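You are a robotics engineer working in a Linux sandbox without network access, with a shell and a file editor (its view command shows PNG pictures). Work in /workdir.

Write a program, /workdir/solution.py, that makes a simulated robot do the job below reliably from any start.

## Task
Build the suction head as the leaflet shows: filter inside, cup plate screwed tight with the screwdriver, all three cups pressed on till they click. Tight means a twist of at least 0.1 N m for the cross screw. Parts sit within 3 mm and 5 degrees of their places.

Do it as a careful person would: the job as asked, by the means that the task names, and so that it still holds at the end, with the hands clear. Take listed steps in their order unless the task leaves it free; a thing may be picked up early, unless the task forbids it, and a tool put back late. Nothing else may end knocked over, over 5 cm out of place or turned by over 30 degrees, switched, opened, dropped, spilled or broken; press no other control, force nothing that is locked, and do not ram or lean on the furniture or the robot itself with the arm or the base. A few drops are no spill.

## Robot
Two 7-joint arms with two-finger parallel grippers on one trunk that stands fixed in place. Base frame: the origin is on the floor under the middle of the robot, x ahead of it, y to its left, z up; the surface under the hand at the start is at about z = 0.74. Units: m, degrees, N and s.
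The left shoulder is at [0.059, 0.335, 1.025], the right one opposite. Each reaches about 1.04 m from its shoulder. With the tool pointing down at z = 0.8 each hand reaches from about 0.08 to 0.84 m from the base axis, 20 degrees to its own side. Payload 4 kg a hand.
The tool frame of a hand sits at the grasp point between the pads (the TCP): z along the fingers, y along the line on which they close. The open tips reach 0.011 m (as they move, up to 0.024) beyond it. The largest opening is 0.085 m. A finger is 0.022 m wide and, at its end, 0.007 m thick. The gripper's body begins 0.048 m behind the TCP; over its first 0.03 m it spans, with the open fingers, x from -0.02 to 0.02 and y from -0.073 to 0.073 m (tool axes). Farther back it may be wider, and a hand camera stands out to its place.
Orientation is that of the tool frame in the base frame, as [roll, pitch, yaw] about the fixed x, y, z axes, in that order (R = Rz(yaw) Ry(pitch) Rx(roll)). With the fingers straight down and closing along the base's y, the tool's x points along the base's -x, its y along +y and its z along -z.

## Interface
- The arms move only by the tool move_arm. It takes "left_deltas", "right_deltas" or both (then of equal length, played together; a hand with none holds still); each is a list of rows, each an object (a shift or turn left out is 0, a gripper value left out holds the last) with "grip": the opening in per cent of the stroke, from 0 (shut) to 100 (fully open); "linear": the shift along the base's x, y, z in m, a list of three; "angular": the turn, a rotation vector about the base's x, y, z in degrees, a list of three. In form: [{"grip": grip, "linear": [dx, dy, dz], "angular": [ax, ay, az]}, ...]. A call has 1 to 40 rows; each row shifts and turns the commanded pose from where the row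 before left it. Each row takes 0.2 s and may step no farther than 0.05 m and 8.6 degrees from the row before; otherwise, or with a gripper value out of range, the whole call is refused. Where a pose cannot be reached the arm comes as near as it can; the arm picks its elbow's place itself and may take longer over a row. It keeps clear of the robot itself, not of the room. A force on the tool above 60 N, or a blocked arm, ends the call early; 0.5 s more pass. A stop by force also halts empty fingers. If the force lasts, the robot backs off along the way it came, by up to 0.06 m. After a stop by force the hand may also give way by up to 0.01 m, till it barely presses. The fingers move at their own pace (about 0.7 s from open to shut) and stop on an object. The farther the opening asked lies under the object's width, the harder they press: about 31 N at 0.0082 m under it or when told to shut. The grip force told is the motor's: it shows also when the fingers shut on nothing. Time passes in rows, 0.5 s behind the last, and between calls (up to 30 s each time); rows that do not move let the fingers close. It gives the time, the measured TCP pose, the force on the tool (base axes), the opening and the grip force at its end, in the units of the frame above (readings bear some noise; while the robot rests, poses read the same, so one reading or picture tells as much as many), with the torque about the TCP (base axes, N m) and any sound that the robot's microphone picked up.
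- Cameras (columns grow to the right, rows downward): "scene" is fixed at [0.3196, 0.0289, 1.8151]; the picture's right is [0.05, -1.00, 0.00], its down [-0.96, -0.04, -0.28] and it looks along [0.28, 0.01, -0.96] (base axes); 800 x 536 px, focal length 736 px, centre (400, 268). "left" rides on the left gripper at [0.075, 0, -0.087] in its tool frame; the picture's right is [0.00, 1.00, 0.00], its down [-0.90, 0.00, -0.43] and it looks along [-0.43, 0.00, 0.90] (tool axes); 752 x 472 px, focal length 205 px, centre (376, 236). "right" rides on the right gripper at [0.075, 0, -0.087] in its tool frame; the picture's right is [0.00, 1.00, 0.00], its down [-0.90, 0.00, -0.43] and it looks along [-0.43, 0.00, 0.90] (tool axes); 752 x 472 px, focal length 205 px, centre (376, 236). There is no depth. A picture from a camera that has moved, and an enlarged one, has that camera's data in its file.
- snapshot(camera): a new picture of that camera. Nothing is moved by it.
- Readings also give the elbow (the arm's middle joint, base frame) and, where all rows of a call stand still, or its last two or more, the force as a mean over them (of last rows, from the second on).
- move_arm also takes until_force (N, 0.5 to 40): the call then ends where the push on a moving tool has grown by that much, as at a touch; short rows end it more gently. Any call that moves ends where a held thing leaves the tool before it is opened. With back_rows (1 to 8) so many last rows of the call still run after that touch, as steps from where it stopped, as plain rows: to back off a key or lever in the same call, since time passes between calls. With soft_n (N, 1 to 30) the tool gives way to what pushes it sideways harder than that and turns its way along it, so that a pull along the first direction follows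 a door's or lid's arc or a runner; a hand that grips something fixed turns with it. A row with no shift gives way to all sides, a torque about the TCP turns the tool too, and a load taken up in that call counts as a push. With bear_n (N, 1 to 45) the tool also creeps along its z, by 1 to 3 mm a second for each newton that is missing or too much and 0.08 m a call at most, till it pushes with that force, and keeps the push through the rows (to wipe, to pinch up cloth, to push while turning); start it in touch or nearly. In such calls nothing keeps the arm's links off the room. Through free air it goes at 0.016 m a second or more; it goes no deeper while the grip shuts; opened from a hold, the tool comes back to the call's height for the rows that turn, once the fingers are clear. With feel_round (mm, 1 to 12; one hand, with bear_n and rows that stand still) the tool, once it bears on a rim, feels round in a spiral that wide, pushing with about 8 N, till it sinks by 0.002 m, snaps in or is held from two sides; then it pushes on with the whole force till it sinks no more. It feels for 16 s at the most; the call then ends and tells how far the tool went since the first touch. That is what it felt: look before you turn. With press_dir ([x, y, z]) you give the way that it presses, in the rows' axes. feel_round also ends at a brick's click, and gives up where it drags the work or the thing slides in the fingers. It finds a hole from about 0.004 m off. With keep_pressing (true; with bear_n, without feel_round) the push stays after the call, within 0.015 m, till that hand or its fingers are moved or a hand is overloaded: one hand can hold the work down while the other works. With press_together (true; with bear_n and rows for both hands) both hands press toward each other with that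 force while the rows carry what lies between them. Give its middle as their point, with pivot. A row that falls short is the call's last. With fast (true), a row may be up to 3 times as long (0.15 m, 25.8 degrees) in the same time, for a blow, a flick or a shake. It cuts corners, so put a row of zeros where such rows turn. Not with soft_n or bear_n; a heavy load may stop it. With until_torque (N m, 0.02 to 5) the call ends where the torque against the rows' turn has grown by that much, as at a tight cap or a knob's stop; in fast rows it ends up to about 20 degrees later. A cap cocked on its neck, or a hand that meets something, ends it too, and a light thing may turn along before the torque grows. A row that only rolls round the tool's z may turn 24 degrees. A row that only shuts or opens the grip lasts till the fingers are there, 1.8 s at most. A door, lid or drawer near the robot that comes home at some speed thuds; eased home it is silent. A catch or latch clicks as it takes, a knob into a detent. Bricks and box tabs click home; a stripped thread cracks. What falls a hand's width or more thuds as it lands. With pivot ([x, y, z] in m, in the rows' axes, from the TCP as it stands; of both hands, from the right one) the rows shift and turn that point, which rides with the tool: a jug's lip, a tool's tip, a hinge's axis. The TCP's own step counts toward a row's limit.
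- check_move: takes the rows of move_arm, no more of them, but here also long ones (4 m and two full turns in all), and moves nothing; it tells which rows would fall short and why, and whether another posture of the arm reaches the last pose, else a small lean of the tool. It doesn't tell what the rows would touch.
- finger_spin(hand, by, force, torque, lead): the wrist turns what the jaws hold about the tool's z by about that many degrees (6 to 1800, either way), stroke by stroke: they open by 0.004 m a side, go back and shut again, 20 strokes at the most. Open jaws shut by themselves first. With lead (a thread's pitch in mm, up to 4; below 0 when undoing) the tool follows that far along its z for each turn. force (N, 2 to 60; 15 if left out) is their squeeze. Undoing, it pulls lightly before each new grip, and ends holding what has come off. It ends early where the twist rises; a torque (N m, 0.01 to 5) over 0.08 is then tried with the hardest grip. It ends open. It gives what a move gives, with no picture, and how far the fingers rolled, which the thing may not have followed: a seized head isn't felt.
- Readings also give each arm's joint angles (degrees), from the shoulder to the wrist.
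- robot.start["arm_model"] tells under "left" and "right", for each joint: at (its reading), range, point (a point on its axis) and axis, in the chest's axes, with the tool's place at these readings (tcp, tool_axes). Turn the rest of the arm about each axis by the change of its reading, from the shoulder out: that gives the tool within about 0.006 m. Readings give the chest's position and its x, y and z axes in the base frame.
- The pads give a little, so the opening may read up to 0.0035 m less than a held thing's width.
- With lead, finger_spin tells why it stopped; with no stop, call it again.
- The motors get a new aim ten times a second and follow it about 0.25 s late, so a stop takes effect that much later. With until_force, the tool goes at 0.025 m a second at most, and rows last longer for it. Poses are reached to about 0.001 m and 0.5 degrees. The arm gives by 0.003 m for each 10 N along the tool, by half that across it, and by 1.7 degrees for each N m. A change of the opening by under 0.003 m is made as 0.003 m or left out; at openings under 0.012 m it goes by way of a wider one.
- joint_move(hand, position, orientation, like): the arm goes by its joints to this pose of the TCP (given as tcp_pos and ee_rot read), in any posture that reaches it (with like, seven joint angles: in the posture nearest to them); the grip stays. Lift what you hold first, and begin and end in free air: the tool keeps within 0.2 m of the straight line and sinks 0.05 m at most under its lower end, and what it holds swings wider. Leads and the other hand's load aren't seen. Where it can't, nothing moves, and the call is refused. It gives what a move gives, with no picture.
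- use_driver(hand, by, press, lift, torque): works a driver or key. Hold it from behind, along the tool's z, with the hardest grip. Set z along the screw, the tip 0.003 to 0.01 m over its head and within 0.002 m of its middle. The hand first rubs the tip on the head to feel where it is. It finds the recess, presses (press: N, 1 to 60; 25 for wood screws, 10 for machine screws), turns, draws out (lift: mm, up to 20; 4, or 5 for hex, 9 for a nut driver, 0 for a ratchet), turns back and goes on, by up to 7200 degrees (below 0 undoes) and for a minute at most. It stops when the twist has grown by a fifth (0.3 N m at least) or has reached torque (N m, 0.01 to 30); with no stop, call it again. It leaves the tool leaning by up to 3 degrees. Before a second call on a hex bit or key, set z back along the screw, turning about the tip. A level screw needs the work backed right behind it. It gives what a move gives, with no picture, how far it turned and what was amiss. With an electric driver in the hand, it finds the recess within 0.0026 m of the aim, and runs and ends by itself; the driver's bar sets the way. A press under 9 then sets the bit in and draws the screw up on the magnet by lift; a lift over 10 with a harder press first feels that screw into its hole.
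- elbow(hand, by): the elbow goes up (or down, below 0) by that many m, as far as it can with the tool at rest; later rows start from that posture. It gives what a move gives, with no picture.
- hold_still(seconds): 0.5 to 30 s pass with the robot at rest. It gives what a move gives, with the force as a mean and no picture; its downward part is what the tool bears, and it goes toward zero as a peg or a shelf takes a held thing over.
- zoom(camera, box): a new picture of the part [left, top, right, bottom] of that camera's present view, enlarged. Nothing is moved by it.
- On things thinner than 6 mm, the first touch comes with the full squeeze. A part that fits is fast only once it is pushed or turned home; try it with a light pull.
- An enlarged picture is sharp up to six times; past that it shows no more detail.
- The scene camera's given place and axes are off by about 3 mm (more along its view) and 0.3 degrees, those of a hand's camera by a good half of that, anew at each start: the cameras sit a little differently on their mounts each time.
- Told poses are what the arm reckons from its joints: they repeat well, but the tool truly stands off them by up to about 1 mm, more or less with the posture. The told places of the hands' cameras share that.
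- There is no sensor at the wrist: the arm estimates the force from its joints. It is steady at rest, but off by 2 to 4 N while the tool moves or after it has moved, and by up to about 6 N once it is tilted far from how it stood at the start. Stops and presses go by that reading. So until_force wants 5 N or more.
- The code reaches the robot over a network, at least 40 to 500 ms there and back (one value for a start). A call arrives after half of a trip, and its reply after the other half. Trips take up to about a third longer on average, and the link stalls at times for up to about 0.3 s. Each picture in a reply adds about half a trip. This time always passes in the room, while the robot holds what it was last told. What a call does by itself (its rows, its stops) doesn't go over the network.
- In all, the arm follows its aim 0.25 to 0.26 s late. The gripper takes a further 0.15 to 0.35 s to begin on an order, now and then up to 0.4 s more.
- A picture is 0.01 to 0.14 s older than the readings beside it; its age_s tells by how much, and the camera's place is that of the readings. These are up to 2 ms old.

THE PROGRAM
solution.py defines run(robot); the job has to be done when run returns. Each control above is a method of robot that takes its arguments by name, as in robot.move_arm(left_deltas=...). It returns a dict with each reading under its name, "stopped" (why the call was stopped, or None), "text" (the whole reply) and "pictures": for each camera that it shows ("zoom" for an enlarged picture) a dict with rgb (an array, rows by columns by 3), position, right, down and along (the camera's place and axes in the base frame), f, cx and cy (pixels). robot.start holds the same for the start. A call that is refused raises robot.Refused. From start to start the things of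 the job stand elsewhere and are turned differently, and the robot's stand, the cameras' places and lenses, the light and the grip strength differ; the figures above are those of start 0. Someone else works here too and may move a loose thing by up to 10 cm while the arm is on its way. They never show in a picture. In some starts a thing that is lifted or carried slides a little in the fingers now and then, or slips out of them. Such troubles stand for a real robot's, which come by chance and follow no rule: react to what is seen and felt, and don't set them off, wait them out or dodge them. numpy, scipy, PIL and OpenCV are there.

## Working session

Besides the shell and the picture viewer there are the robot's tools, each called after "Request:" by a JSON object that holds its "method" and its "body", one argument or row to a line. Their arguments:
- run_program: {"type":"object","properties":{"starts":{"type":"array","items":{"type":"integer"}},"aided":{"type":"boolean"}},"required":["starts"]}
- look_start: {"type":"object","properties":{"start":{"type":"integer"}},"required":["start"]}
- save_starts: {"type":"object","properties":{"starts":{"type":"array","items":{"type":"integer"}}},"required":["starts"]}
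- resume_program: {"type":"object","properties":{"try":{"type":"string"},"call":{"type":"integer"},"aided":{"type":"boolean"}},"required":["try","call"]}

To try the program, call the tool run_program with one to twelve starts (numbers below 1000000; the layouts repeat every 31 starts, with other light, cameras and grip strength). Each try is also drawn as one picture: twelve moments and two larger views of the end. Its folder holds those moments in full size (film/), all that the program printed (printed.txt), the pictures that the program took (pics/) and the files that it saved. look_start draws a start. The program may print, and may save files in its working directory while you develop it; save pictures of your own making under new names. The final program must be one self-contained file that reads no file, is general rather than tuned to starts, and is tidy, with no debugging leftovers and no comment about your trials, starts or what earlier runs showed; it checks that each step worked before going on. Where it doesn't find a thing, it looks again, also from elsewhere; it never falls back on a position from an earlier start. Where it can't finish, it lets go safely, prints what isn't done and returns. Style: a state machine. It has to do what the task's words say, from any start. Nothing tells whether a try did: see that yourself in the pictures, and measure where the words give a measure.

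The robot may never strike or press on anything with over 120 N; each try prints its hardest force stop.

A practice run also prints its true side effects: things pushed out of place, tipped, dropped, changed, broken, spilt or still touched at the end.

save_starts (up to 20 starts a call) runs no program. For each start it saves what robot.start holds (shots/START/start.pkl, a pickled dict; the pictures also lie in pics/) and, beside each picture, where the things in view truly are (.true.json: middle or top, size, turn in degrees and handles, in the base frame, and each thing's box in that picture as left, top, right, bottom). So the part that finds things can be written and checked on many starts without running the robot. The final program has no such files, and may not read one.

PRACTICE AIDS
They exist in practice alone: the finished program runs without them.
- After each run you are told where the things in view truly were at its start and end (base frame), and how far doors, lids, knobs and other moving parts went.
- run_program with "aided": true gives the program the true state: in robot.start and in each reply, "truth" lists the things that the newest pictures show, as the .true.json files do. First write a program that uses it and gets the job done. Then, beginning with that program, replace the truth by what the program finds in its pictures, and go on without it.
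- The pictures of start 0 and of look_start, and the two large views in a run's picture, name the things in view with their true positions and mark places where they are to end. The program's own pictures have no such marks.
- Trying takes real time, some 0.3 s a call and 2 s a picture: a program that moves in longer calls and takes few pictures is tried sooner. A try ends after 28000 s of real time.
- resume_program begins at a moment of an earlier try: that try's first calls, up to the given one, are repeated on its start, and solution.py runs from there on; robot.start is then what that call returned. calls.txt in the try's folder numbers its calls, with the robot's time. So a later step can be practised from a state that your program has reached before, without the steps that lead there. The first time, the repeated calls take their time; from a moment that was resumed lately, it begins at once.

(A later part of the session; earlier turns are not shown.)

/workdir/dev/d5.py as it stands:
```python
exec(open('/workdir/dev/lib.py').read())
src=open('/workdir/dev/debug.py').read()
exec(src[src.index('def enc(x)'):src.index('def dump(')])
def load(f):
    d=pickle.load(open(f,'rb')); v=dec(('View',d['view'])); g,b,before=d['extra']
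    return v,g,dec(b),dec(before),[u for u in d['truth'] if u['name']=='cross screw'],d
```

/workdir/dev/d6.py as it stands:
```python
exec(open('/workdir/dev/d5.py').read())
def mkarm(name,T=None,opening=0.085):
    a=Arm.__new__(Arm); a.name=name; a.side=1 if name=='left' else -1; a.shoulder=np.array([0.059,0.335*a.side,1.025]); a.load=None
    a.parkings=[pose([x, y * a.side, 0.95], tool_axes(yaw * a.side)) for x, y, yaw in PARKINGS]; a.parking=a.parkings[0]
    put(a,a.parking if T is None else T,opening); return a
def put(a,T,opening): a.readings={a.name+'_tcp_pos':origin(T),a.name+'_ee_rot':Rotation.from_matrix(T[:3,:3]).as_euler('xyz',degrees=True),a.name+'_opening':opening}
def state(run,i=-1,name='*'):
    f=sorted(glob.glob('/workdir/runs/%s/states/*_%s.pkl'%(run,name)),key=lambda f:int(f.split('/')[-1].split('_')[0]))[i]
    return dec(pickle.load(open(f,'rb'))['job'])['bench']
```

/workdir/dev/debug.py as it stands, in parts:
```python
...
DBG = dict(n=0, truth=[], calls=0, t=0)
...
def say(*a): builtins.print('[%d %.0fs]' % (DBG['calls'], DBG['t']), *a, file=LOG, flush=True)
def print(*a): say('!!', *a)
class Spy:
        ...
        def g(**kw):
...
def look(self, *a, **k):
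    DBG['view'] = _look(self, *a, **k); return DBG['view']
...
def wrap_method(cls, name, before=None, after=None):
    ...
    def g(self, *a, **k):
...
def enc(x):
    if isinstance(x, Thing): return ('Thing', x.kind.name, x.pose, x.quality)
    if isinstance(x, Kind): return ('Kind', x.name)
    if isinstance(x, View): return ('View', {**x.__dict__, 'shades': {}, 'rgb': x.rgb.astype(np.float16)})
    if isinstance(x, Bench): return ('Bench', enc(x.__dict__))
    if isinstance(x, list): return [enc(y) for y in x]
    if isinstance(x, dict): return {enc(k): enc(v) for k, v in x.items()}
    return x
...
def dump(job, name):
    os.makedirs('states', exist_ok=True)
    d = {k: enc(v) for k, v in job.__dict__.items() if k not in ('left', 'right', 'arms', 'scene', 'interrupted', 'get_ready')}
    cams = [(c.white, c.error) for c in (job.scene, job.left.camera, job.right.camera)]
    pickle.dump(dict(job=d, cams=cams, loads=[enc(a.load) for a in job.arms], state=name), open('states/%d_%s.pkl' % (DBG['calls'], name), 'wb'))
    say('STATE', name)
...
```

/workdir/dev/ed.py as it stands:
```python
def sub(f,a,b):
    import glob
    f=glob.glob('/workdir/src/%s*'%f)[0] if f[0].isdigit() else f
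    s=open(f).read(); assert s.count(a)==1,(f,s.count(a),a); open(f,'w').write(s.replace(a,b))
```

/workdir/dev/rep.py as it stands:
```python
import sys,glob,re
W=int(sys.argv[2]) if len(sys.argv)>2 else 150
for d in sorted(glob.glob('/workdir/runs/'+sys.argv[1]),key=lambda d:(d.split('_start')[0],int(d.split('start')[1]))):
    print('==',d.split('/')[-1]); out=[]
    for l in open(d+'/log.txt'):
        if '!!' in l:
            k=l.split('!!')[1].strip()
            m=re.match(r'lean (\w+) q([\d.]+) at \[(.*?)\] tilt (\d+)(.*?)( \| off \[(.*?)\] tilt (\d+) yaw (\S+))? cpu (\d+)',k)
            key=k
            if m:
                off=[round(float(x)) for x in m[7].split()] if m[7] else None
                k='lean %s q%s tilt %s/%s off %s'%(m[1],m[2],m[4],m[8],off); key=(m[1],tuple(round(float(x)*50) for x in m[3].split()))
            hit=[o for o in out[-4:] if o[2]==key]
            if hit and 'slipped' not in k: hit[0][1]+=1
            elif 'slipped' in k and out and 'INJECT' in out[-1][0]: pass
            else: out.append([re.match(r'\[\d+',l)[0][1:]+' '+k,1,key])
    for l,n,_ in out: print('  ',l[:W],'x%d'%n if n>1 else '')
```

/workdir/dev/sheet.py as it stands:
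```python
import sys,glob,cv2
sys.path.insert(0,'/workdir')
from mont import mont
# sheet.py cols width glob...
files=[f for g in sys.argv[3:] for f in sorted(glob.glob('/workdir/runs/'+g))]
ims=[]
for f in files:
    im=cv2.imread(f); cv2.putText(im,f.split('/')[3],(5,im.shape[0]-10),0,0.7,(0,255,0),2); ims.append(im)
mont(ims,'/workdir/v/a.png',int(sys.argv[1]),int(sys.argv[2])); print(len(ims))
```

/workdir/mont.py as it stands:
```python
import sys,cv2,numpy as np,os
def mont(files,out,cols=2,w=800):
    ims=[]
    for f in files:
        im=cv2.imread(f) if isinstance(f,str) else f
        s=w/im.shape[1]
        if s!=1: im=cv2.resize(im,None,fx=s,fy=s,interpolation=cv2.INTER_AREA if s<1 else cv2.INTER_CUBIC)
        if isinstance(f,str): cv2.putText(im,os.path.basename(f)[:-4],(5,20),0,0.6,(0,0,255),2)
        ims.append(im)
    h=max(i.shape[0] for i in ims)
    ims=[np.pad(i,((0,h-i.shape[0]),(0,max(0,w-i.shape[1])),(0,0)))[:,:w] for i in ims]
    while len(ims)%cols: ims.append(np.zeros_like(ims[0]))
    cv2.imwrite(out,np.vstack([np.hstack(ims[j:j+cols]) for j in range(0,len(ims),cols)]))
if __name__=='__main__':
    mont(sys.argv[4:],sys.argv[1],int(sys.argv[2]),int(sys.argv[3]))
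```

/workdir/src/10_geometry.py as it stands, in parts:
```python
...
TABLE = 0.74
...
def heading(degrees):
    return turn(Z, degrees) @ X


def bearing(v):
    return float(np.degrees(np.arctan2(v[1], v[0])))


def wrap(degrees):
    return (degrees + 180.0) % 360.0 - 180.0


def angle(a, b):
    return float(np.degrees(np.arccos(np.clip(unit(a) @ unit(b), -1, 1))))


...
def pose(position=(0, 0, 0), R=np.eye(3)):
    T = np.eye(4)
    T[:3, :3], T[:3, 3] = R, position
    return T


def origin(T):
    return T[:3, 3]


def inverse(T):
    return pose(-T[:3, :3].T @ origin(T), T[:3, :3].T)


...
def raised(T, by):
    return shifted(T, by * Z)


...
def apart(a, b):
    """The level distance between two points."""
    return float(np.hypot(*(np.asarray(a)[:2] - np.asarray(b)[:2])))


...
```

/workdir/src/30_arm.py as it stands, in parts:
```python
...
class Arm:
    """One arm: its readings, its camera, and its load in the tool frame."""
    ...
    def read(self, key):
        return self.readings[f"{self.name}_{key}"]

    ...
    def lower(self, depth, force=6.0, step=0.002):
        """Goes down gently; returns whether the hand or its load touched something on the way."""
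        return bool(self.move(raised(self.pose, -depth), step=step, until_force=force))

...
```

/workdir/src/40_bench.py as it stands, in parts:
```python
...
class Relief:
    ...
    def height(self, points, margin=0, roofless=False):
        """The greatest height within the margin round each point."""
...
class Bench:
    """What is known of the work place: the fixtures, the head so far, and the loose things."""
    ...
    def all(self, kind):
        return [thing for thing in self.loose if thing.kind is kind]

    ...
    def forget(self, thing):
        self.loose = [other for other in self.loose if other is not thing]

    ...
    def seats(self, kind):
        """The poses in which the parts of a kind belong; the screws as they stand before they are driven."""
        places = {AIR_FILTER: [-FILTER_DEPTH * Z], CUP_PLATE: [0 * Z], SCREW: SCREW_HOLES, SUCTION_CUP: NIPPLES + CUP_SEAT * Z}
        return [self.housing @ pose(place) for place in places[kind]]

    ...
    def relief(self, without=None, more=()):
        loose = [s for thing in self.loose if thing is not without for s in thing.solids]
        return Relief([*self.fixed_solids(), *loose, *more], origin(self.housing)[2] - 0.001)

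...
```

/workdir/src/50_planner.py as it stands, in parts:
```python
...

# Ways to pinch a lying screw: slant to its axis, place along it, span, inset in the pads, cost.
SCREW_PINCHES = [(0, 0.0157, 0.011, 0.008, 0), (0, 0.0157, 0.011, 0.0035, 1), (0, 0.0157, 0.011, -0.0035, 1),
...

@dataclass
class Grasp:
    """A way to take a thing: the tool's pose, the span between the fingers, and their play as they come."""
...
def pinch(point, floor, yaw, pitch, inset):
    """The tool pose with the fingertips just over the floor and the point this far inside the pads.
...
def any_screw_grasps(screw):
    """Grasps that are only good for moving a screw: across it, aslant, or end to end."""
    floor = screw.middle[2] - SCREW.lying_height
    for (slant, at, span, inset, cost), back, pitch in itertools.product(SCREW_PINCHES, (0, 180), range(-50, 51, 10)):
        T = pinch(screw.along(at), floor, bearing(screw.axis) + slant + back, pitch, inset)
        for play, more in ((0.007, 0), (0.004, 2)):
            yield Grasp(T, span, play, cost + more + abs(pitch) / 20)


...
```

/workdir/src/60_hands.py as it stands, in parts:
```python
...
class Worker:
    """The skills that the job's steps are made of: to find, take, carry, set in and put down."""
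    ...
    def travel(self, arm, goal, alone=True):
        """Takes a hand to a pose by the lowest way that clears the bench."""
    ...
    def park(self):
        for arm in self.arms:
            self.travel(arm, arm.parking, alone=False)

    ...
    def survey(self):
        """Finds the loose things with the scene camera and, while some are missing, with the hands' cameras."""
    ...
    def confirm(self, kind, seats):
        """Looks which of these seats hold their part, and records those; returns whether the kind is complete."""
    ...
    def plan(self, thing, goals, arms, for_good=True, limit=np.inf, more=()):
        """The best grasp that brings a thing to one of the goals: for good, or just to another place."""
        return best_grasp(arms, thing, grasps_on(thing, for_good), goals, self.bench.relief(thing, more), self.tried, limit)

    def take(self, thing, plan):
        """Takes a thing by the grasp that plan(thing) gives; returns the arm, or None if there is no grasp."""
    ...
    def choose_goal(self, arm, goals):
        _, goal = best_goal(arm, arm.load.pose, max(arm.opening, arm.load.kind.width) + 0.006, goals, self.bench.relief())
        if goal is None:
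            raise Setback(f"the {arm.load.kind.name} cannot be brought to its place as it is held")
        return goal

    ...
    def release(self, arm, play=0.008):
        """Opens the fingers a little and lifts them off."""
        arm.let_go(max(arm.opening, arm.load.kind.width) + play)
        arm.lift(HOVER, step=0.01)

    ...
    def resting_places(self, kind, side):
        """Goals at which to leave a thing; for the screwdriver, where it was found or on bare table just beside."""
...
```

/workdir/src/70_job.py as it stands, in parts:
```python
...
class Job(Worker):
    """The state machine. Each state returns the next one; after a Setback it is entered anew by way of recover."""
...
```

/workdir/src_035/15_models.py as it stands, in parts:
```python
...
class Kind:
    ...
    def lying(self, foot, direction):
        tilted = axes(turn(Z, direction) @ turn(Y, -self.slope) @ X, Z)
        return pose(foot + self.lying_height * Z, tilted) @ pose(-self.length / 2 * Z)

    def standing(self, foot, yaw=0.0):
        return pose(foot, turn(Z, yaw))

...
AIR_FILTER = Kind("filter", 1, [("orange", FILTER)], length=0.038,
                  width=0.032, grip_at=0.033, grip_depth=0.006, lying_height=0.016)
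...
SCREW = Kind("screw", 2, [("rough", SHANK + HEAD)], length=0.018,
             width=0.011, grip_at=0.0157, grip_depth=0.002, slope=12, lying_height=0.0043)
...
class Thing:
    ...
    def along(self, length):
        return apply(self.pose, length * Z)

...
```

View /workdir/v/a.png

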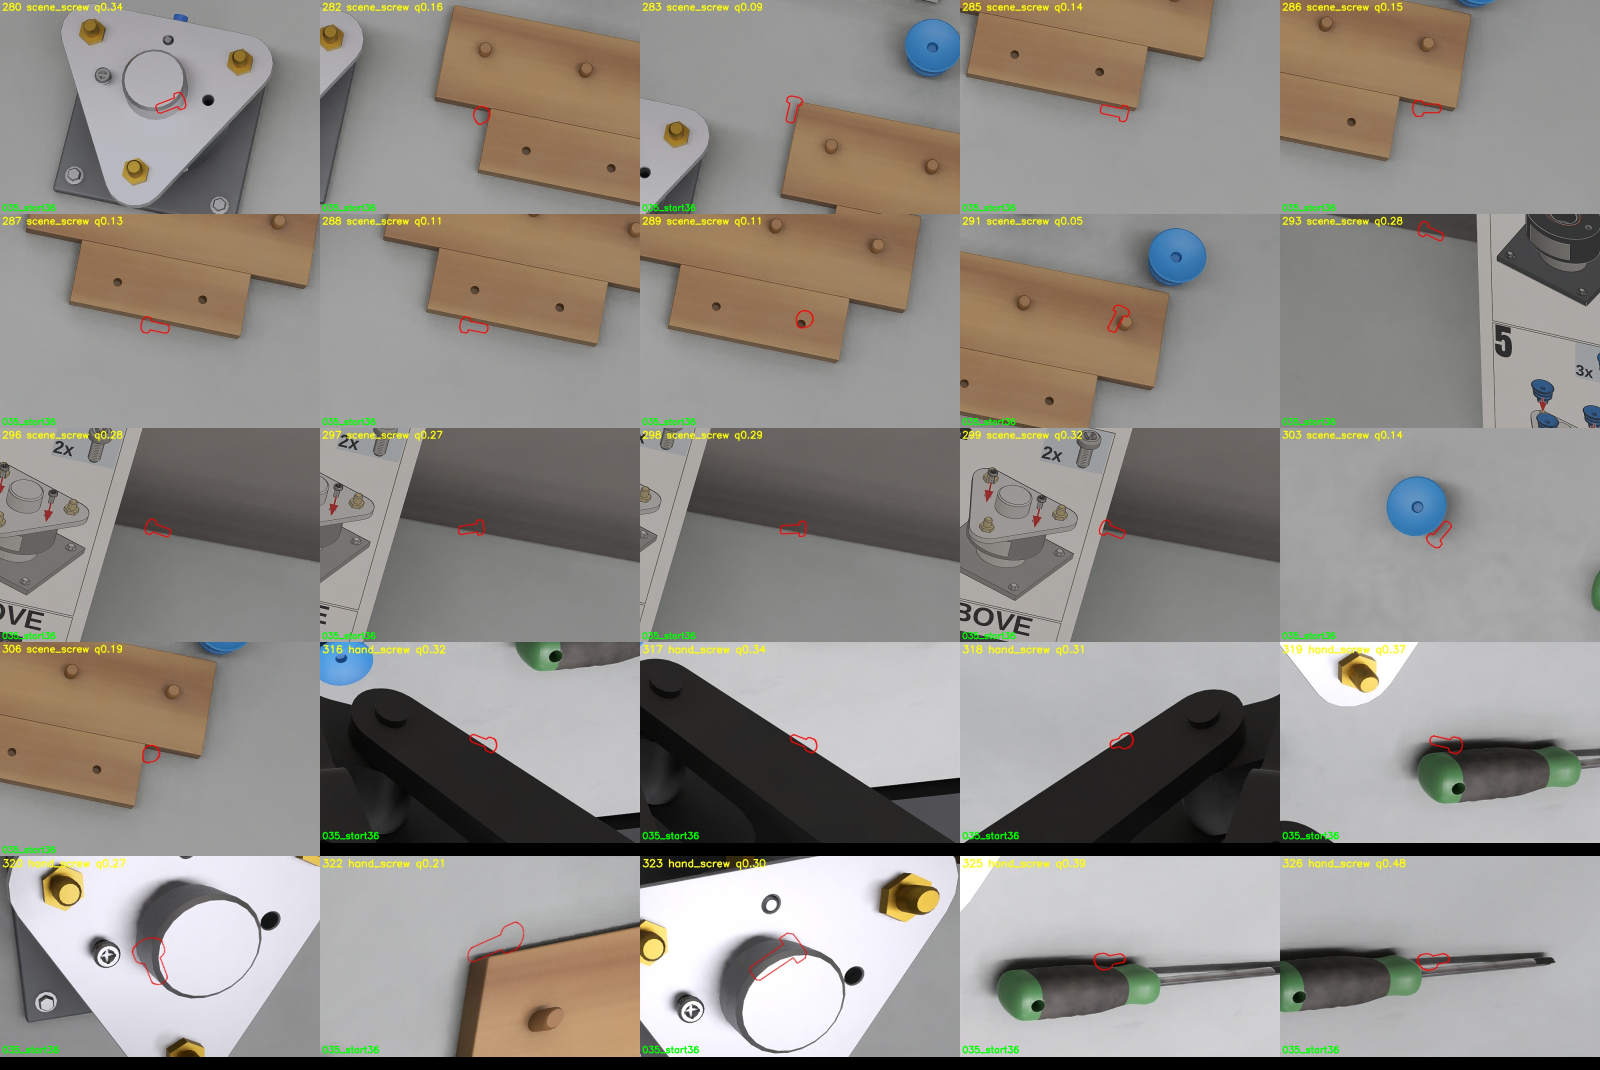

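```bash
cd /workdir; grep -l small_marks dev/*.py; cat dev/lib.py; ls runs/035_start36/pics | head -8; ls runs/035_start36/pics | wc -l; cat runs/035_start36/pics/$(ls runs/035_start36/pics | grep zoom | grep json | head -1); sed -n 278,284p runs/035_start36/calls.txt | cut -c1-200; ls runs/035_start36/states
```

```text
import glob,pickle,sys,time,json,os
sys.path.insert(0,'/workdir')
from mont import mont
for _f in sorted(glob.glob('/workdir/src/*.py')): exec(compile(open(_f).read(),_f,'exec'))
np.set_printoptions(precision=4,suppress=True,linewidth=200)
def logs():
    for f in sorted(glob.glob('/workdir/runs/0[12]*/log.pkl'),key=lambda f:int(f.split('start')[1].split('/')[0])):
        yield int(f.split('start')[1].split('/')[0]),pickle.load(open(f,'rb'))
def whites(log):
    w={}
    for l in log:
        if l['tag']=='fingers': w[l['cam']]=np.median(l['pic']['rgb'][:250,250:500].reshape(-1,3),0)
        if l['tag']=='tile' and 'scene' not in w: w['scene']=np.median(l['pic']['rgb'].reshape(-1,3),0)
    return w
def draw(view,items,ctr=None,half=None,k=1):
    im=np.clip(view.rgb*150,0,255).astype(np.uint8)[...,::-1].copy()
    off=np.zeros(2)
    if ctr is not None:
        c=view.project(ctr); h=int(half*view.scale(ctr)); off=np.round(c)-h
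        im=cv2.warpAffine(im,np.array([[1,0,-off[0]],[0,1,-off[1]]],float),(2*h,2*h)); k=k/(2*h)
    if k!=1: im=cv2.resize(im,None,fx=k,fy=k,interpolation=cv2.INTER_CUBIC)
    for solids in items:
        p,n=view.outline(solids,count=90)
        for u in (view.project(p)-off+0.5)*k-0.5: cv2.circle(im,(int(u[0]*8),int(u[1]*8)),5,(0,0,255),-1,cv2.LINE_AA,3)
    return im
000_left.json
000_left.png
000_right.json
000_right.png
000_scene.json
000_scene.png
001_left.json
001_left.png
5494
{"position": [0.2948, 0.2026, 0.9472], "right": [-0.4997, 0.8662, 0.0007], "down": [0.7829, 0.4513, 0.4283], "along": [0.3707, 0.2146, -0.9037], "f": 848.3, "cx": 371.2, "cy": 508.1, "age_s": 0.116}278 449.0 s snapshot
279 449.5 s zoom
280 449.9 s zoom
281 450.8 s zoom
282 451.1 s zoom
283 452.0 s zoom
284 452.9 s zoom
115_insert_filter.pkl
118_clear_round_housing.pkl
1291_stand_screw.pkl
147_clear_round_housing.pkl
151_seat_plate.pkl
1595_stand_screw.pkl
1680_stand_screw.pkl
1857_stand_screw.pkl
187_seat_plate.pkl
190_stand_screw.pkl
2098_stand_screw.pkl
2182_stand_screw.pkl
234_stand_screw.pkl
2463_stand_screw.pkl
2547_stand_screw.pkl
271_stand_screw.pkl
2815_stand_screw.pkl
2900_stand_screw.pkl
3169_stand_screw.pkl
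3255_stand_screw.pkl
3535_stand_screw.pkl
354_stand_screw.pkl
3829_stand_screw.pkl
3916_stand_screw.pkl
4219_stand_screw.pkl
4306_stand_screw.pkl
44_insert_filter.pkl
4613_give_up.pkl
644_stand_screw.pkl
727_stand_screw.pkl
998_stand_screw.pkl
```

```bash
cd /workdir; cat > dev/d10.py <<'E'
exec(open('/workdir/dev/d6.py').read())
import sys
arms=[mkarm('left'),mkarm('right')]
class C: place=pose([0.075,0,-0.087])
for a in arms: a.camera=C
if len(sys.argv)>3: exec(open(sys.argv[3]).read())
rnd=np.random.default_rng(int(sys.argv[1]))
runs=sorted(glob.glob('/workdir/runs/035_*'))
res=[]
for n in range(int(sys.argv[2])):
    run=rnd.choice(runs).split('/')[-1]
    b=state(run,0,'stand_screw'); b.loose=[t for t in b.loose if t.kind is not SCREW]
    w=Worker.__new__(Worker); w.bench=b; w.tried=[]; w.arms=arms
    while True:
        az=rnd.uniform(0,360); r=rnd.uniform(0.05,0.085); p=origin(b.housing)+r*heading(az)
        onbase=np.abs(p-origin(b.housing))[:2].max()<0.0655
        p[2]=TABLE+(0.008 if onbase else 0); d=rnd.uniform(0,360)
        s=Thing(SCREW,SCREW.lying(p,d))
        pts=np.vstack(s.solids)
        if np.all(b.relief().height(pts,0,True)<=p[2]+1e-4): break
    t=time.time(); g=w.plan(s,w.resting_places(SCREW,1),arms,False)
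    rel=wrap(d-az); res.append(bool(g))
    print(run,origin(b.housing)[:2].round(2),'az %.0f r %.3f base %d rel %.0f'%(wrap(az),r,onbase,rel), g and '%s cost %.1f creeps %d lean %.0f span %.3f'%(g.arm.name,g.cost,g.creeps,angle(g.pose[:3,2],-Z),g.span),'%.0fs'%(time.time()-t),flush=True)
print('coverage',np.mean(res))
E
cat > /tmp/v1.py <<'E'
Arm.strain=lambda s,T:0
E
cat > /tmp/v2.py <<'E'
SCREW_PINCHES=[(s,at,span,i,c+k) for s,at,span,c in [(0,0.0157,0.011,0),(15,0.0157,0.013,2),(-15,0.0157,0.013,2),(30,0.012,0.016,2),(-30,0.012,0.016,2),(45,0.0105,0.018,4),(-45,0.0105,0.018,4),(60,0.01,0.019,5),(-60,0.01,0.019,5),(75,0.009,0.019,6),(-75,0.009,0.019,6),(90,0.009,0.019,6),(0,0.005,0.006,6)] for i,k in ((0.008,0),(0.0045,2),(-0.0045,2),(0.001,8),(-0.001,8))]
E
(timeout 550 python3 dev/d10.py 1 40 /tmp/v1.py > /tmp/a1.txt 2>&1 &) ; timeout 550 python3 dev/d10.py 1 40 /tmp/v2.py > /tmp/a2.txt 2>&1; sleep 3; tail -1 /tmp/a1.txt; cat /tmp/a2.txt
```

```text
coverage 0.35
035_start36 [0.6  0.19] az 112 r 0.065 base 1 rel -174 left cost 16.4 creeps 0 lean 10 span 0.006 4s
035_start37 [0.6  0.14] az 147 r 0.069 base 1 rel -137 right cost 30.6 creeps 1 lean 40 span 0.006 4s
035_start47 [0.6  0.09] az -166 r 0.062 base 1 rel 90 left cost 21.9 creeps 1 lean 40 span 0.019 4s
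035_start42 [0.6  0.09] az 109 r 0.066 base 1 rel -61 left cost 20.6 creeps 1 lean 20 span 0.019 4s
035_start35 [0.65 0.09] az 73 r 0.059 base 1 rel -163 left cost 24.4 creeps 1 lean 30 span 0.006 4s
035_start35 [0.65 0.09] az -147 r 0.059 base 1 rel 89 None 4s
035_start37 [0.6  0.14] az -176 r 0.076 base 0 rel -131 right cost 16.7 creeps 1 lean 20 span 0.019 4s
035_start37 [0.6  0.14] az -59 r 0.060 base 1 rel 137 None 4s
035_start39 [ 0.6  -0.01] az -70 r 0.084 base 0 rel 124 right cost 13.3 creeps 1 lean 20 span 0.016 4s
035_start38 [0.65 0.09] az 174 r 0.081 base 0 rel -21 right cost 6.5 creeps 0 lean 20 span 0.011 5s
035_start37 [0.6  0.14] az 88 r 0.077 base 0 rel -12 None 4s
035_start38 [0.65 0.09] az 59 r 0.063 base 1 rel 55 left cost 24.6 creeps 1 lean 30 span 0.013 4s
035_start31 [0.6  0.09] az 64 r 0.064 base 1 rel -62 left cost 32.8 creeps 1 lean 50 span 0.019 4s
035_start39 [ 0.6  -0.01] az 94 r 0.065 base 1 rel -56 left cost 13.6 creeps 1 lean 40 span 0.019 4s
035_start35 [0.65 0.09] az 155 r 0.080 base 0 rel 72 right cost 21.8 creeps 1 lean 30 span 0.018 4s
035_start38 [0.65 0.09] az -68 r 0.062 base 1 rel -96 right cost 28.6 creeps 1 lean 30 span 0.019 4s
035_start47 [0.6  0.09] az 26 r 0.059 base 1 rel -112 None 4s
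035_start33 [0.6  0.04] az 152 r 0.073 base 1 rel 13 right cost 13.9 creeps 1 lean 20 span 0.011 4s
035_start33 [0.6  0.04] az -58 r 0.075 base 1 rel -171 right cost 27.3 creeps 1 lean 40 span 0.019 4s
035_start38 [0.65 0.09] az 161 r 0.063 base 1 rel -122 right cost 25.4 creeps 1 lean 40 span 0.018 4s
035_start31 [0.6  0.09] az 102 r 0.061 base 1 rel 11 left cost 8.5 creeps 0 lean 20 span 0.011 4s
035_start33 [0.6  0.04] az -152 r 0.084 base 0 rel 71 None 4s
035_start32 [0.65 0.14] az -112 r 0.068 base 1 rel 139 right cost 14.4 creeps 0 lean 10 span 0.016 4s
035_start42 [0.6  0.09] az 176 r 0.057 base 1 rel -128 right cost 36.0 creeps 1 lean 50 span 0.019 4s
035_start47 [0.6  0.09] az -77 r 0.060 base 1 rel -6 right cost 10.9 creeps 1 lean 40 span 0.011 4s
035_start37 [0.6  0.14] az 145 r 0.060 base 1 rel 160 None 4s
035_start42 [0.6  0.09] az 83 r 0.079 base 0 rel 57 None 4s
035_start32 [0.65 0.14] az -172 r 0.061 base 1 rel -45 right cost 20.6 creeps 1 lean 40 span 0.013 4s
035_start39 [ 0.6  -0.01] az 72 r 0.085 base 0 rel -159 left cost 13.5 creeps 1 lean 20 span 0.011 4s
035_start50 [0.6  0.19] az 178 r 0.084 base 0 rel -75 right cost 13.6 creeps 1 lean 20 span 0.019 4s
035_start37 [0.6  0.14] az 94 r 0.080 base 0 rel 124 left cost 20.5 creeps 0 lean 10 span 0.019 4s
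035_start39 [ 0.6  -0.01] az -78 r 0.059 base 1 rel 105 right cost 22.4 creeps 1 lean 40 span 0.019 4s
035_start47 [0.6  0.09] az -117 r 0.070 base 1 rel 174 right cost 14.4 creeps 0 lean 10 span 0.006 4s
035_start50 [0.6  0.19] az 69 r 0.069 base 1 rel 93 left cost 18.5 creeps 1 lean 40 span 0.019 4s
035_start50 [0.6  0.19] az -17 r 0.078 base 0 rel -102 None 3s
035_start50 [0.6  0.19] az -144 r 0.059 base 1 rel -121 None 4s
035_start42 [0.6  0.09] az 35 r 0.076 base 1 rel -161 None 3s
035_start34 [0.65 0.14] az -113 r 0.055 base 1 rel -108 None 3s
035_start32 [0.65 0.14] az 29 r 0.058 base 1 rel 120 None 3s
035_start31 [0.6  0.09] az 167 r 0.081 base 0 rel -53 right cost 15.1 creeps 1 lean 20 span 0.019 4s
coverage 0.7
```

```bash
cd /workdir; cat > /tmp/e2.py <<'E'
exec(open('/workdir/dev/ed.py').read())
s=open('/workdir/src/50_planner.py').read()
a=s.index('# Ways to pinch a lying screw'); b=s.index('@dataclass')
s=s[:a]+'''# Ways to pinch a lying screw: slant to its axis, place along it, span, cost; and its inset in the pads, cost.
SCREW_PINCHES = [(0, 0.0157, 0.011, 0), (0, 0.005, 0.011, 6), (15, 0.0157, 0.013, 2), (30, 0.012, 0.016, 2),
                 (45, 0.0105, 0.018, 4), (60, 0.0095, 0.019, 5), (75, 0.009, 0.019, 6), (90, 0.009, 0.019, 6)]
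SCREW_INSETS = [(0.008, 0), (0.004, 1.5), (-0.004, 1.5), (0.001, 10), (-0.001, 10)]


'''+s[b:]
open('/workdir/src/50_planner.py','w').write(s)
sub('50','''    for (slant, at, span, inset, cost), back, pitch in itertools.product(SCREW_PINCHES, (0, 180), range(-50, 51, 10)):
        T = pinch(screw.along(at), floor, bearing(screw.axis) + slant + back, pitch, inset)
        for play, more in ((0.007, 0), (0.004, 2)):
            yield Grasp(T, span, play, cost + more + abs(pitch) / 20)
''','''    for (slant, at, span, cost), (inset, risk) in itertools.product(SCREW_PINCHES, SCREW_INSETS):
        for yaw, pitch in itertools.product({slant, 180 - slant, 180 + slant, -slant % 360}, range(-50, 51, 10)):
            T = pinch(screw.along(at), floor, bearing(screw.axis) + yaw, pitch, inset)
            for play, more in ((0.007, 0), (0.004, 2)):
                yield Grasp(T, span, play, cost + risk + more + abs(pitch) / 20)
''')
E
python3 /tmp/e2.py
cat >> dev/debug.py <<'E'
_marks = Bench.small_marks
def small_marks(self, view):
    r = _marks(self, view); DBG['m'] = DBG.get('m', 0) + 1
    if DBG['m'] < 70:
        os.makedirs('marks', exist_ok=True)
        pickle.dump(dict(view=enc(view), bench=enc(self), truth=DBG['truth'], found=r), open('marks/%04d.pkl' % DBG['calls'], 'wb'))
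    return r
Bench.small_marks = small_marks
MOST_CALLS = 2500
def cut(job):
    if DBG['calls'] > MOST_CALLS: job.PATIENCE = 0
wrap_method(Job, 'recover', cut)
E
cat > dev/hard.py <<'E'

# ---- test harness: leaves the screws close to the housing, then seats the plate
import random
MOST_CALLS = 1100
def insert_filter(self):
    self.bench.mounted.append(Thing(AIR_FILTER, self.bench.seats(AIR_FILTER)[0]))
    if not self.confirm(AIR_FILTER, self.bench.seats(AIR_FILTER)): return _insert(self)
    return self.clear_round_housing
_insert = Job.insert_filter
def clear_round_housing(self):
    self.survey(); rnd = random.Random(); h = origin(self.bench.housing)
    done = DBG.setdefault('placed', [])
    for screw in self.bench.all(SCREW):
        if len(done) == 2 or any(apart(screw.middle, p) < 0.03 for p in done): continue
        while True:
            az = rnd.uniform(0, 360)
            if all(abs(wrap(az - bearing(p - h))) > 60 for p in done): break
        p = h + rnd.uniform(0.057, 0.078) * heading(az); p[2] = TABLE + 0.008
        goals = [(SCREW.lying(p + z * Z, a), 400 * z + rnd.random()) for z in (0.003, 0.01, 0.02, 0.03) for a in range(0, 360, 15)]
        goals += [(SCREW.standing(p + z * Z, a), 400 * z + 5) for z in (0.003, 0.01, 0.02) for a in range(0, 360, 15)]
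        goals.sort(key=lambda g: g[1])
        arm = self.take(screw, lambda seen: self.plan(seen, goals, self.arms, for_good=False))
        if arm:
            goal = self.choose_goal(arm, goals)
            self.travel(arm, raised(goal @ inverse(arm.load.pose), 0.01)); arm.lower(0.01); self.release(arm); done.append(p)
    if len(done) < 2 and DBG.setdefault('tries', 0) < 2:
        DBG['tries'] += 1; return self.clear_round_housing
    self.park(); self.scene.look()
    say('!! PLACED', [((np.array(u['centre']) - h).round(3).tolist(), u['tilt'], u['yaw']) for u in DBG['truth'] if u['name'] == 'cross screw'])
    return self.seat_plate
Job.clear_round_housing = clear_round_housing
_seat = Job.seat_plate
def seat_plate(self):
    r = _seat(self)
    if r == self.stand_screw:
        for s in self.bench.all(SCREW): self.bench.forget(s)
        self.upset = True
    return r
Job.seat_plate = seat_plate
def take_driver(self): say('!! BOTH STAND')
Job.take_driver = take_driver
E
./build.sh dev/hard.py; timeout 300 python3 dev/d10.py 1 40 | tail -1
```

```text
2177 solution.py
coverage 0.7
```

Request:
{"method": "run_program", "body": {
  "starts": [62,63,64,65,67,69,70,78],
  "aided": true
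}}

```text
start 62: the program ran to its end; ended at 1979 s after 1111 calls; force stops 0; side effects: none; picture: runs/036_start62/film.png
truly, at the start (base frame, m): air filter middle [0.667, 0.181, 0.759], turned -29.0 degrees; cup plate middle [0.606, 0.457, 0.755], turned -56.0 degrees; cross screw middle [0.722, -0.047, 0.744], turned -29.0 degrees; cross screw middle [0.665, -0.007, 0.744], turned 11.0 degrees; suction cup middle [0.644, -0.278, 0.758], turned 32.0 degrees; suction cup middle [0.727, 0.158, 0.758], turned 92.0 degrees; suction cup middle [0.705, -0.194, 0.758], turned -172.0 degrees; cross screwdriver middle [0.551, -0.128, 0.755], turned -81.0 degrees
truly, at the end (base frame, m): cup plate middle [0.585, 0.09, 0.83], turned -90.0 degrees; cross screw middle [0.677, 0.042, 0.749], turned -118.0 degrees; cross screw middle [0.544, 0.131, 0.752], turned 22.0 degrees; suction cup middle [0.644, -0.278, 0.758], turned 32.0 degrees; suction cup middle [0.727, 0.158, 0.758], turned 92.0 degrees; suction cup middle [0.705, -0.194, 0.758], turned -172.0 degrees

start 63: the program ran to its end; ended at 1875 s after 1219 calls; force stops 0; side effects: none; picture: runs/036_start63/film.png
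truly, at the start (base frame, m): air filter middle [0.511, 0.243, 0.759], turned -11.0 degrees; cup plate middle [0.561, 0.505, 0.755], turned 178.0 degrees; cross screw middle [0.634, 0.25, 0.744], turned -30.0 degrees; cross screw middle [0.911, -0.092, 0.744], turned 107.0 degrees; suction cup middle [0.729, 0.111, 0.758], turned -76.0 degrees; suction cup middle [0.771, 0.047, 0.758], turned -75.0 degrees; suction cup middle [0.575, 0.045, 0.758], turned 27.0 degrees; cross screwdriver middle [0.483, -0.015, 0.755], turned -84.0 degrees
truly, at the end (base frame, m): cup plate middle [0.635, 0.141, 0.83], turned -91.0 degrees; cross screw middle [0.645, 0.072, 0.749], turned -58.0 degrees; cross screw middle [0.691, 0.196, 0.752], turned 157.0 degrees; suction cup middle [0.729, 0.111, 0.758], turned -76.0 degrees; suction cup middle [0.771, 0.047, 0.758], turned -75.0 degrees; suction cup middle [0.575, 0.045, 0.758], turned 27.0 degrees

start 64: the program ran to its end; ended at 1952 s after 1285 calls; force stops 0; side effects: none; picture: runs/036_start64/film.png
truly, at the start (base frame, m): air filter middle [0.743, 0.203, 0.759], turned -152.0 degrees; cup plate middle [0.496, 0.133, 0.755], turned 95.0 degrees; cross screw middle [0.69, 0.14, 0.744], turned -111.0 degrees; cross screw middle [0.647, -0.328, 0.744], turned -74.0 degrees; suction cup middle [0.753, 0.137, 0.758], turned -82.0 degrees; suction cup middle [0.477, -0.003, 0.758], turned -123.0 degrees; suction cup middle [0.707, -0.287, 0.758], turned -116.0 degrees; cross screwdriver middle [0.525, -0.177, 0.755], turned -66.0 degrees
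truly, at the end (base frame, m): cup plate middle [0.585, 0.04, 0.83], turned -90.0 degrees; cross screw middle [0.624, -0.026, 0.75], turned -74.0 degrees; cross screw middle [0.541, 0.06, 0.752], turned 38.0 degrees; suction cup middle [0.753, 0.137, 0.758], turned -82.0 degrees; suction cup middle [0.477, -0.003, 0.758], turned -123.0 degrees; suction cup middle [0.707, -0.287, 0.758], turned -116.0 degrees

start 65: the program ran to its end; ended at 1813 s after 1130 calls; force stops 0; side effects: none; picture: runs/036_start65/film.png
truly, at the start (base frame, m): air filter middle [0.772, 0.293, 0.759], turned 48.0 degrees; cup plate middle [0.627, 0.445, 0.755], turned 131.0 degrees; cross screw middle [0.758, -0.255, 0.744], turned -113.0 degrees; cross screw middle [0.674, 0.021, 0.744], turned 75.0 degrees; suction cup middle [0.655, -0.232, 0.758], turned -112.0 degrees; suction cup middle [0.498, 0.16, 0.758], turned -53.0 degrees; suction cup middle [0.772, -0.203, 0.758], turned 158.0 degrees; cross screwdriver middle [0.543, -0.02, 0.755], turned -102.0 degrees
truly, at the end (base frame, m): cup plate middle [0.635, 0.14, 0.83], turned -90.0 degrees; cross screw middle [0.659, 0.212, 0.744], turned 80.0 degrees; cross screw middle [0.687, 0.072, 0.748], turned -59.0 degrees; suction cup middle [0.655, -0.232, 0.758], turned -112.0 degrees; suction cup middle [0.498, 0.16, 0.758], turned -53.0 degrees; suction cup middle [0.772, -0.203, 0.758], turned 158.0 degrees

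start 67: the program ran to its end; ended at 2498 s after 1518 calls; force stops 0; side effects: none; picture: runs/036_start67/film.png
truly, at the start (base frame, m): air filter middle [0.714, 0.265, 0.759], turned -138.0 degrees; cup plate middle [0.684, 0.53, 0.755], turned -91.0 degrees; cross screw middle [0.533, -0.074, 0.744], turned 120.0 degrees; cross screw middle [0.733, 0.124, 0.744], turned 154.0 degrees; suction cup middle [0.747, -0.019, 0.758], turned -118.0 degrees; suction cup middle [0.677, 0.12, 0.758], turned 30.0 degrees; suction cup middle [0.715, -0.132, 0.758], turned -43.0 degrees; cross screwdriver middle [0.396, 0.013, 0.755], turned -96.0 degrees
truly, at the end (base frame, m): cup plate middle [0.585, 0.191, 0.83], turned -91.0 degrees; cross screw middle [0.601, 0.263, 0.744], turned 110.0 degrees; suction cup middle [0.747, -0.019, 0.758], turned -118.0 degrees; suction cup middle [0.715, -0.132, 0.758], turned -43.0 degrees; short divider middle [0.465, -0.885, 0.769], turned -90.0 degrees; short divider middle [0.515, -0.885, 0.769], turned -90.0 degrees

start 69: the program ran to its end; ended at 2111 s after 1379 calls; force stops 0; side effects: none; picture: runs/036_start69/film.png
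truly, at the start (base frame, m): air filter middle [0.741, 0.11, 0.759], turned -128.0 degrees; cup plate middle [0.663, 0.331, 0.755], turned -134.0 degrees; suction cup middle [0.665, -0.038, 0.758], turned -143.0 degrees; suction cup middle [0.676, -0.281, 0.758], turned 154.0 degrees; suction cup middle [0.689, -0.167, 0.77], turned -178.0 degrees; cross screwdriver middle [0.447, -0.095, 0.755], turned -72.0 degrees
truly, at the end (base frame, m): cup plate middle [0.635, 0.09, 0.83], turned -89.0 degrees; cross screw middle [0.65, 0.055, 0.824], turned -126.0 degrees; cross screw middle [0.658, 0.162, 0.744], turned 85.0 degrees; suction cup middle [0.665, -0.038, 0.758], turned -143.0 degrees; suction cup middle [0.676, -0.281, 0.758], turned 154.0 degrees; suction cup middle [0.433, 0.119, 0.758], turned 36.0 degrees

start 70: the program ran to its end; ended at 1936 s after 1167 calls; force stops 0; side effects: none; picture: runs/036_start70/film.png
truly, at the start (base frame, m): air filter middle [0.507, -0.084, 0.759], turned 53.0 degrees; cup plate middle [0.508, 0.306, 0.755], turned -106.0 degrees; cross screw middle [0.728, -0.012, 0.744], turned 26.0 degrees; cross screw middle [0.508, -0.143, 0.744], turned -119.0 degrees; suction cup middle [0.445, 0.004, 0.758], turned -7.0 degrees; suction cup middle [0.757, 0.044, 0.758], turned 89.0 degrees; suction cup middle [0.744, -0.296, 0.758], turned -63.0 degrees; cross screwdriver middle [0.459, -0.272, 0.755], turned -96.0 degrees
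truly, at the end (base frame, m): cup plate middle [0.585, -0.011, 0.83], turned -88.0 degrees; cross screw middle [0.6, 0.025, 0.824], turned 93.0 degrees; cross screw middle [0.526, -0.027, 0.749], turned -156.0 degrees; suction cup middle [0.445, 0.004, 0.758], turned -7.0 degrees; suction cup middle [0.757, 0.044, 0.758], turned 89.0 degrees; suction cup middle [0.744, -0.296, 0.758], turned -63.0 degrees; cross screwdriver middle [0.459, -0.272, 0.755], turned -96.0 degrees

start 78: the program ran to its end; ended at 1136 s after 1196 calls; force stops 0; side effects: none; picture: runs/036_start78/film.png
truly, at the start (base frame, m): air filter middle [0.601, 0.235, 0.759], turned 120.0 degrees; cup plate middle [0.529, 0.364, 0.755], turned -164.0 degrees; cross screw middle [0.714, -0.273, 0.744], turned -9.0 degrees; cross screw middle [0.431, 0.12, 0.744], turned 174.0 degrees; suction cup middle [0.534, 0.219, 0.758], turned 59.0 degrees; suction cup middle [0.744, -0.136, 0.758], turned 115.0 degrees; suction cup middle [0.614, -0.001, 0.758], turned -170.0 degrees; cross screwdriver middle [0.568, -0.187, 0.755], turned -55.0 degrees; leaflet middle [0.861, 0.217, 0.873], turned -93.0 degrees
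truly, at the end (base frame, m): cup plate middle [0.585, 0.091, 0.83], turned -90.0 degrees; cross screw middle [0.705, 0.137, 0.744], turned -97.0 degrees; suction cup middle [0.534, 0.219, 0.758], turned 59.0 degrees; suction cup middle [0.744, -0.136, 0.758], turned 115.0 degrees; suction cup middle [0.614, -0.001, 0.758], turned -170.0 degrees
```

```bash
cd /workdir; python3 dev/rep.py '036*' 190 | grep -v lean | head -120
```

```text
== 036_start62
   195 PLACED [([0.077, -0.048, -0.066], 180, -118.0), ([-0.056, 0.041, -0.063], 78, 22.0)] 
   289 seat_plate: no plate is to be seen x14
   1111 Not done: 1 x plate not in place. 
   1111 Not done: 2 x screw not in place. 
   1111 Not done: 3 x cup not in place. 
   1111 Not done: 2 x screw not tight. 
== 036_start63
   177 clear_round_housing: the screw cannot be brought to its place as it is held 
   258 PLACED [([-0.004, -0.068, -0.066], 119, -58.0), ([0.042, 0.056, -0.063], 78, 157.0)] 
   739 stand_screw: the fingers did not close on the screw x2
   1213 stand_screw: the screw is not where it was 
   1219 Not done: 2 x screw not in place. 
   1219 Not done: 3 x cup not in place. 
   1219 Not done: 2 x screw not tight. 
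== 036_start64
   261 PLACED [([0.022, -0.068, -0.066], 118, -43.0), ([-0.059, 0.02, -0.063], 78, 38.0)] 
   407 seat_plate: the plate is not where it was 
   510 stand_screw: the screw is not where it was 
   786 stand_screw: the fingers did not close on the screw 
   1025 stand_screw: the screw is not where it was x2
   1285 Not done: 2 x screw not in place. 
   1285 Not done: 3 x cup not in place. 
   1285 Not done: 2 x screw not tight. 
== 036_start65
   137 clear_round_housing: the fingers did not close on the screw x6
   298 clear_round_housing: the fingers met something on their way to the screw 
   490 PLACED [([0.024, 0.071, -0.067], 111, 104.0), ([0.03, -0.067, -0.067], 44, -131.0)] 
   704 stand_screw: the fingers did not close on the screw x4
   1130 Not done: 2 x screw not in place. 
   1130 Not done: 3 x cup not in place. 
   1130 Not done: 2 x screw not tight. 
== 036_start67
   199 insert_filter: the filter is not where it was 
   345 PLACED [([0.023, -0.061, -0.065], 90, 4.0), ([0.018, 0.075, -0.071], 78, 120.0)] 
   694 stand_screw: the fingers did not close on the screw 
   733 stand_screw: the screw is not where it was 
   1034 stand_screw: the fingers did not close on the screw x2
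   1510 stand_screw: the fingers did not close on the screw 
   1518 Not done: 2 x screw not in place. 
   1518 Not done: 3 x cup not in place. 
   1518 Not done: 2 x screw not tight. 
== 036_start69
   167 PLACED [([0.181, -0.372, -0.071], 78, -63.0), ([0.021, 0.076, -0.071], 78, 120.0)] 
   320 stand_screw: the fingers did not close on the screw x2
   408 stand_screw: the left hand was stopped: stopped in row 3 (left hand): the held thing left the tool; the commanded pose is now the measured one 
   477 stand_screw: the screw is not where it was x2
   991 stand_screw: the screw is not where it was 
   1373 stand_screw: no screw is to be seen 
   1379 Not done: 1 x screw not in place. 
   1379 Not done: 3 x cup not in place. 
   1379 Not done: 2 x screw not tight. 
== 036_start70
   160 PLACED [([0.021, -0.052, -0.063], 78, 51.0), ([-0.075, -0.014, -0.066], 180, -156.0)] 
   187 seat_plate: the plate slipped out of the left hand 
   194 LANDED [([-0.091, 0.316, -0.06], 0)] 
   587 stand_screw: the fingers did not close on the screw x9
   1167 Not done: 1 x screw not in place. 
   1167 Not done: 3 x cup not in place. 
   1167 Not done: 2 x screw not tight. 
== 036_start78
   399 PLACED [([0.104, 0.046, -0.071], 78, -97.0), ([0.045, -0.06, -0.063], 78, 104.0)] 
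   941 stand_screw: the screw is not where it was 
   1192 stand_screw: no screw is to be seen 
   1196 Not done: 2 x screw not in place. 
   1196 Not done: 3 x cup not in place. 
   1196 Not done: 2 x screw not tight. 
```

```bash
cd /workdir; R=036_start62; grep -v check_move runs/$R/log.txt | awk -F'[][ ]' '$2>=195 && $2<=300' | cut -c1-170 | grep -v "screw q" | head -30; ls runs/$R/dbg/*confirm.jpg | head; python3 dev/sheet.py 3 520 $(cd runs; ls $R/dbg/*confirm.jpg | sed -n 4,6p) $(cd runs; ls $R/dbg/*load_plate.jpg | head -1)
```

```text
[195 325s] !! PLACED [([0.077, -0.048, -0.066], 180, -118.0), ([-0.056, 0.041, -0.063], 78, 22.0)]
[195 325s] STATE seat_plate
[208 336s]   see(hand) plate q0.73 at [0.6068 0.4579 0.755 ] tilt 0 yaw -55.6 | off [0.8 0.9 0. ] tilt 0 yaw -56.0
[208 336s]  grasp plate left [0.6188 0.4661 0.7737] yaw 90 lean 0@-180 open 0.058 cost -3.0
[221 357s]   closed 0.042 off [-0.4 -0.3 -0.8] q [-20.7, 53.1, -13.2, 77.2, 13.7, 51.1, 94.0]
[228 371s]   load plate q0.50 at [0.5853 0.0897 0.8661] tilt 1 yaw -90.4 | off [ 0.3 -0.3  0.1] tilt 0 yaw -90.0 moved [-0.   0.3 -0.3] [ 0.5  0.1 -0. ] open 0.042
[228 371s]  set_in [0.6004 0.0899 0.8475] yaw 55 lean 0@-69 q [13.3, 48.1, -22.0, 66.7, 17.2, 68.3, 89.7]
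[234 381s]    poke True [-0.  -0.   0.8] [-0.7, 0.7, -1.5]
[238 388s] STATE seat_plate
[241 392s]   fit in confirm q0.44 moved [ 0.3 -0.3  0. ] [0. 0. 0.] to [0.6006 0.09   0.815 ]
[243 392s]   see(hand) plate q0.45 at [0.586  0.0899 0.83  ] tilt 0 yaw -89.7 | off [ 1.  -0.1  0. ] tilt 0 yaw -90.0
[289 481s] !! seat_plate: no plate is to be seen
[291 481s] STATE seat_plate
[294 486s]   fit in confirm q0.44 moved [ 0.3 -0.3  0. ] [0. 0. 0.] to [0.6006 0.09   0.815 ]
[296 486s]   see(hand) plate q0.45 at [0.586  0.0899 0.83  ] tilt 0 yaw -89.7 | off [ 1.  -0.1  0. ] tilt 0 yaw -90.0
runs/036_start62/dbg/004_confirm.jpg
runs/036_start62/dbg/018_confirm.jpg
runs/036_start62/dbg/029_confirm.jpg
runs/036_start62/dbg/031_confirm.jpg
runs/036_start62/dbg/038_confirm.jpg
runs/036_start62/dbg/039_confirm.jpg
runs/036_start62/dbg/040_confirm.jpg
runs/036_start62/dbg/041_confirm.jpg
runs/036_start62/dbg/048_confirm.jpg
runs/036_start62/dbg/052_confirm.jpg
4
```

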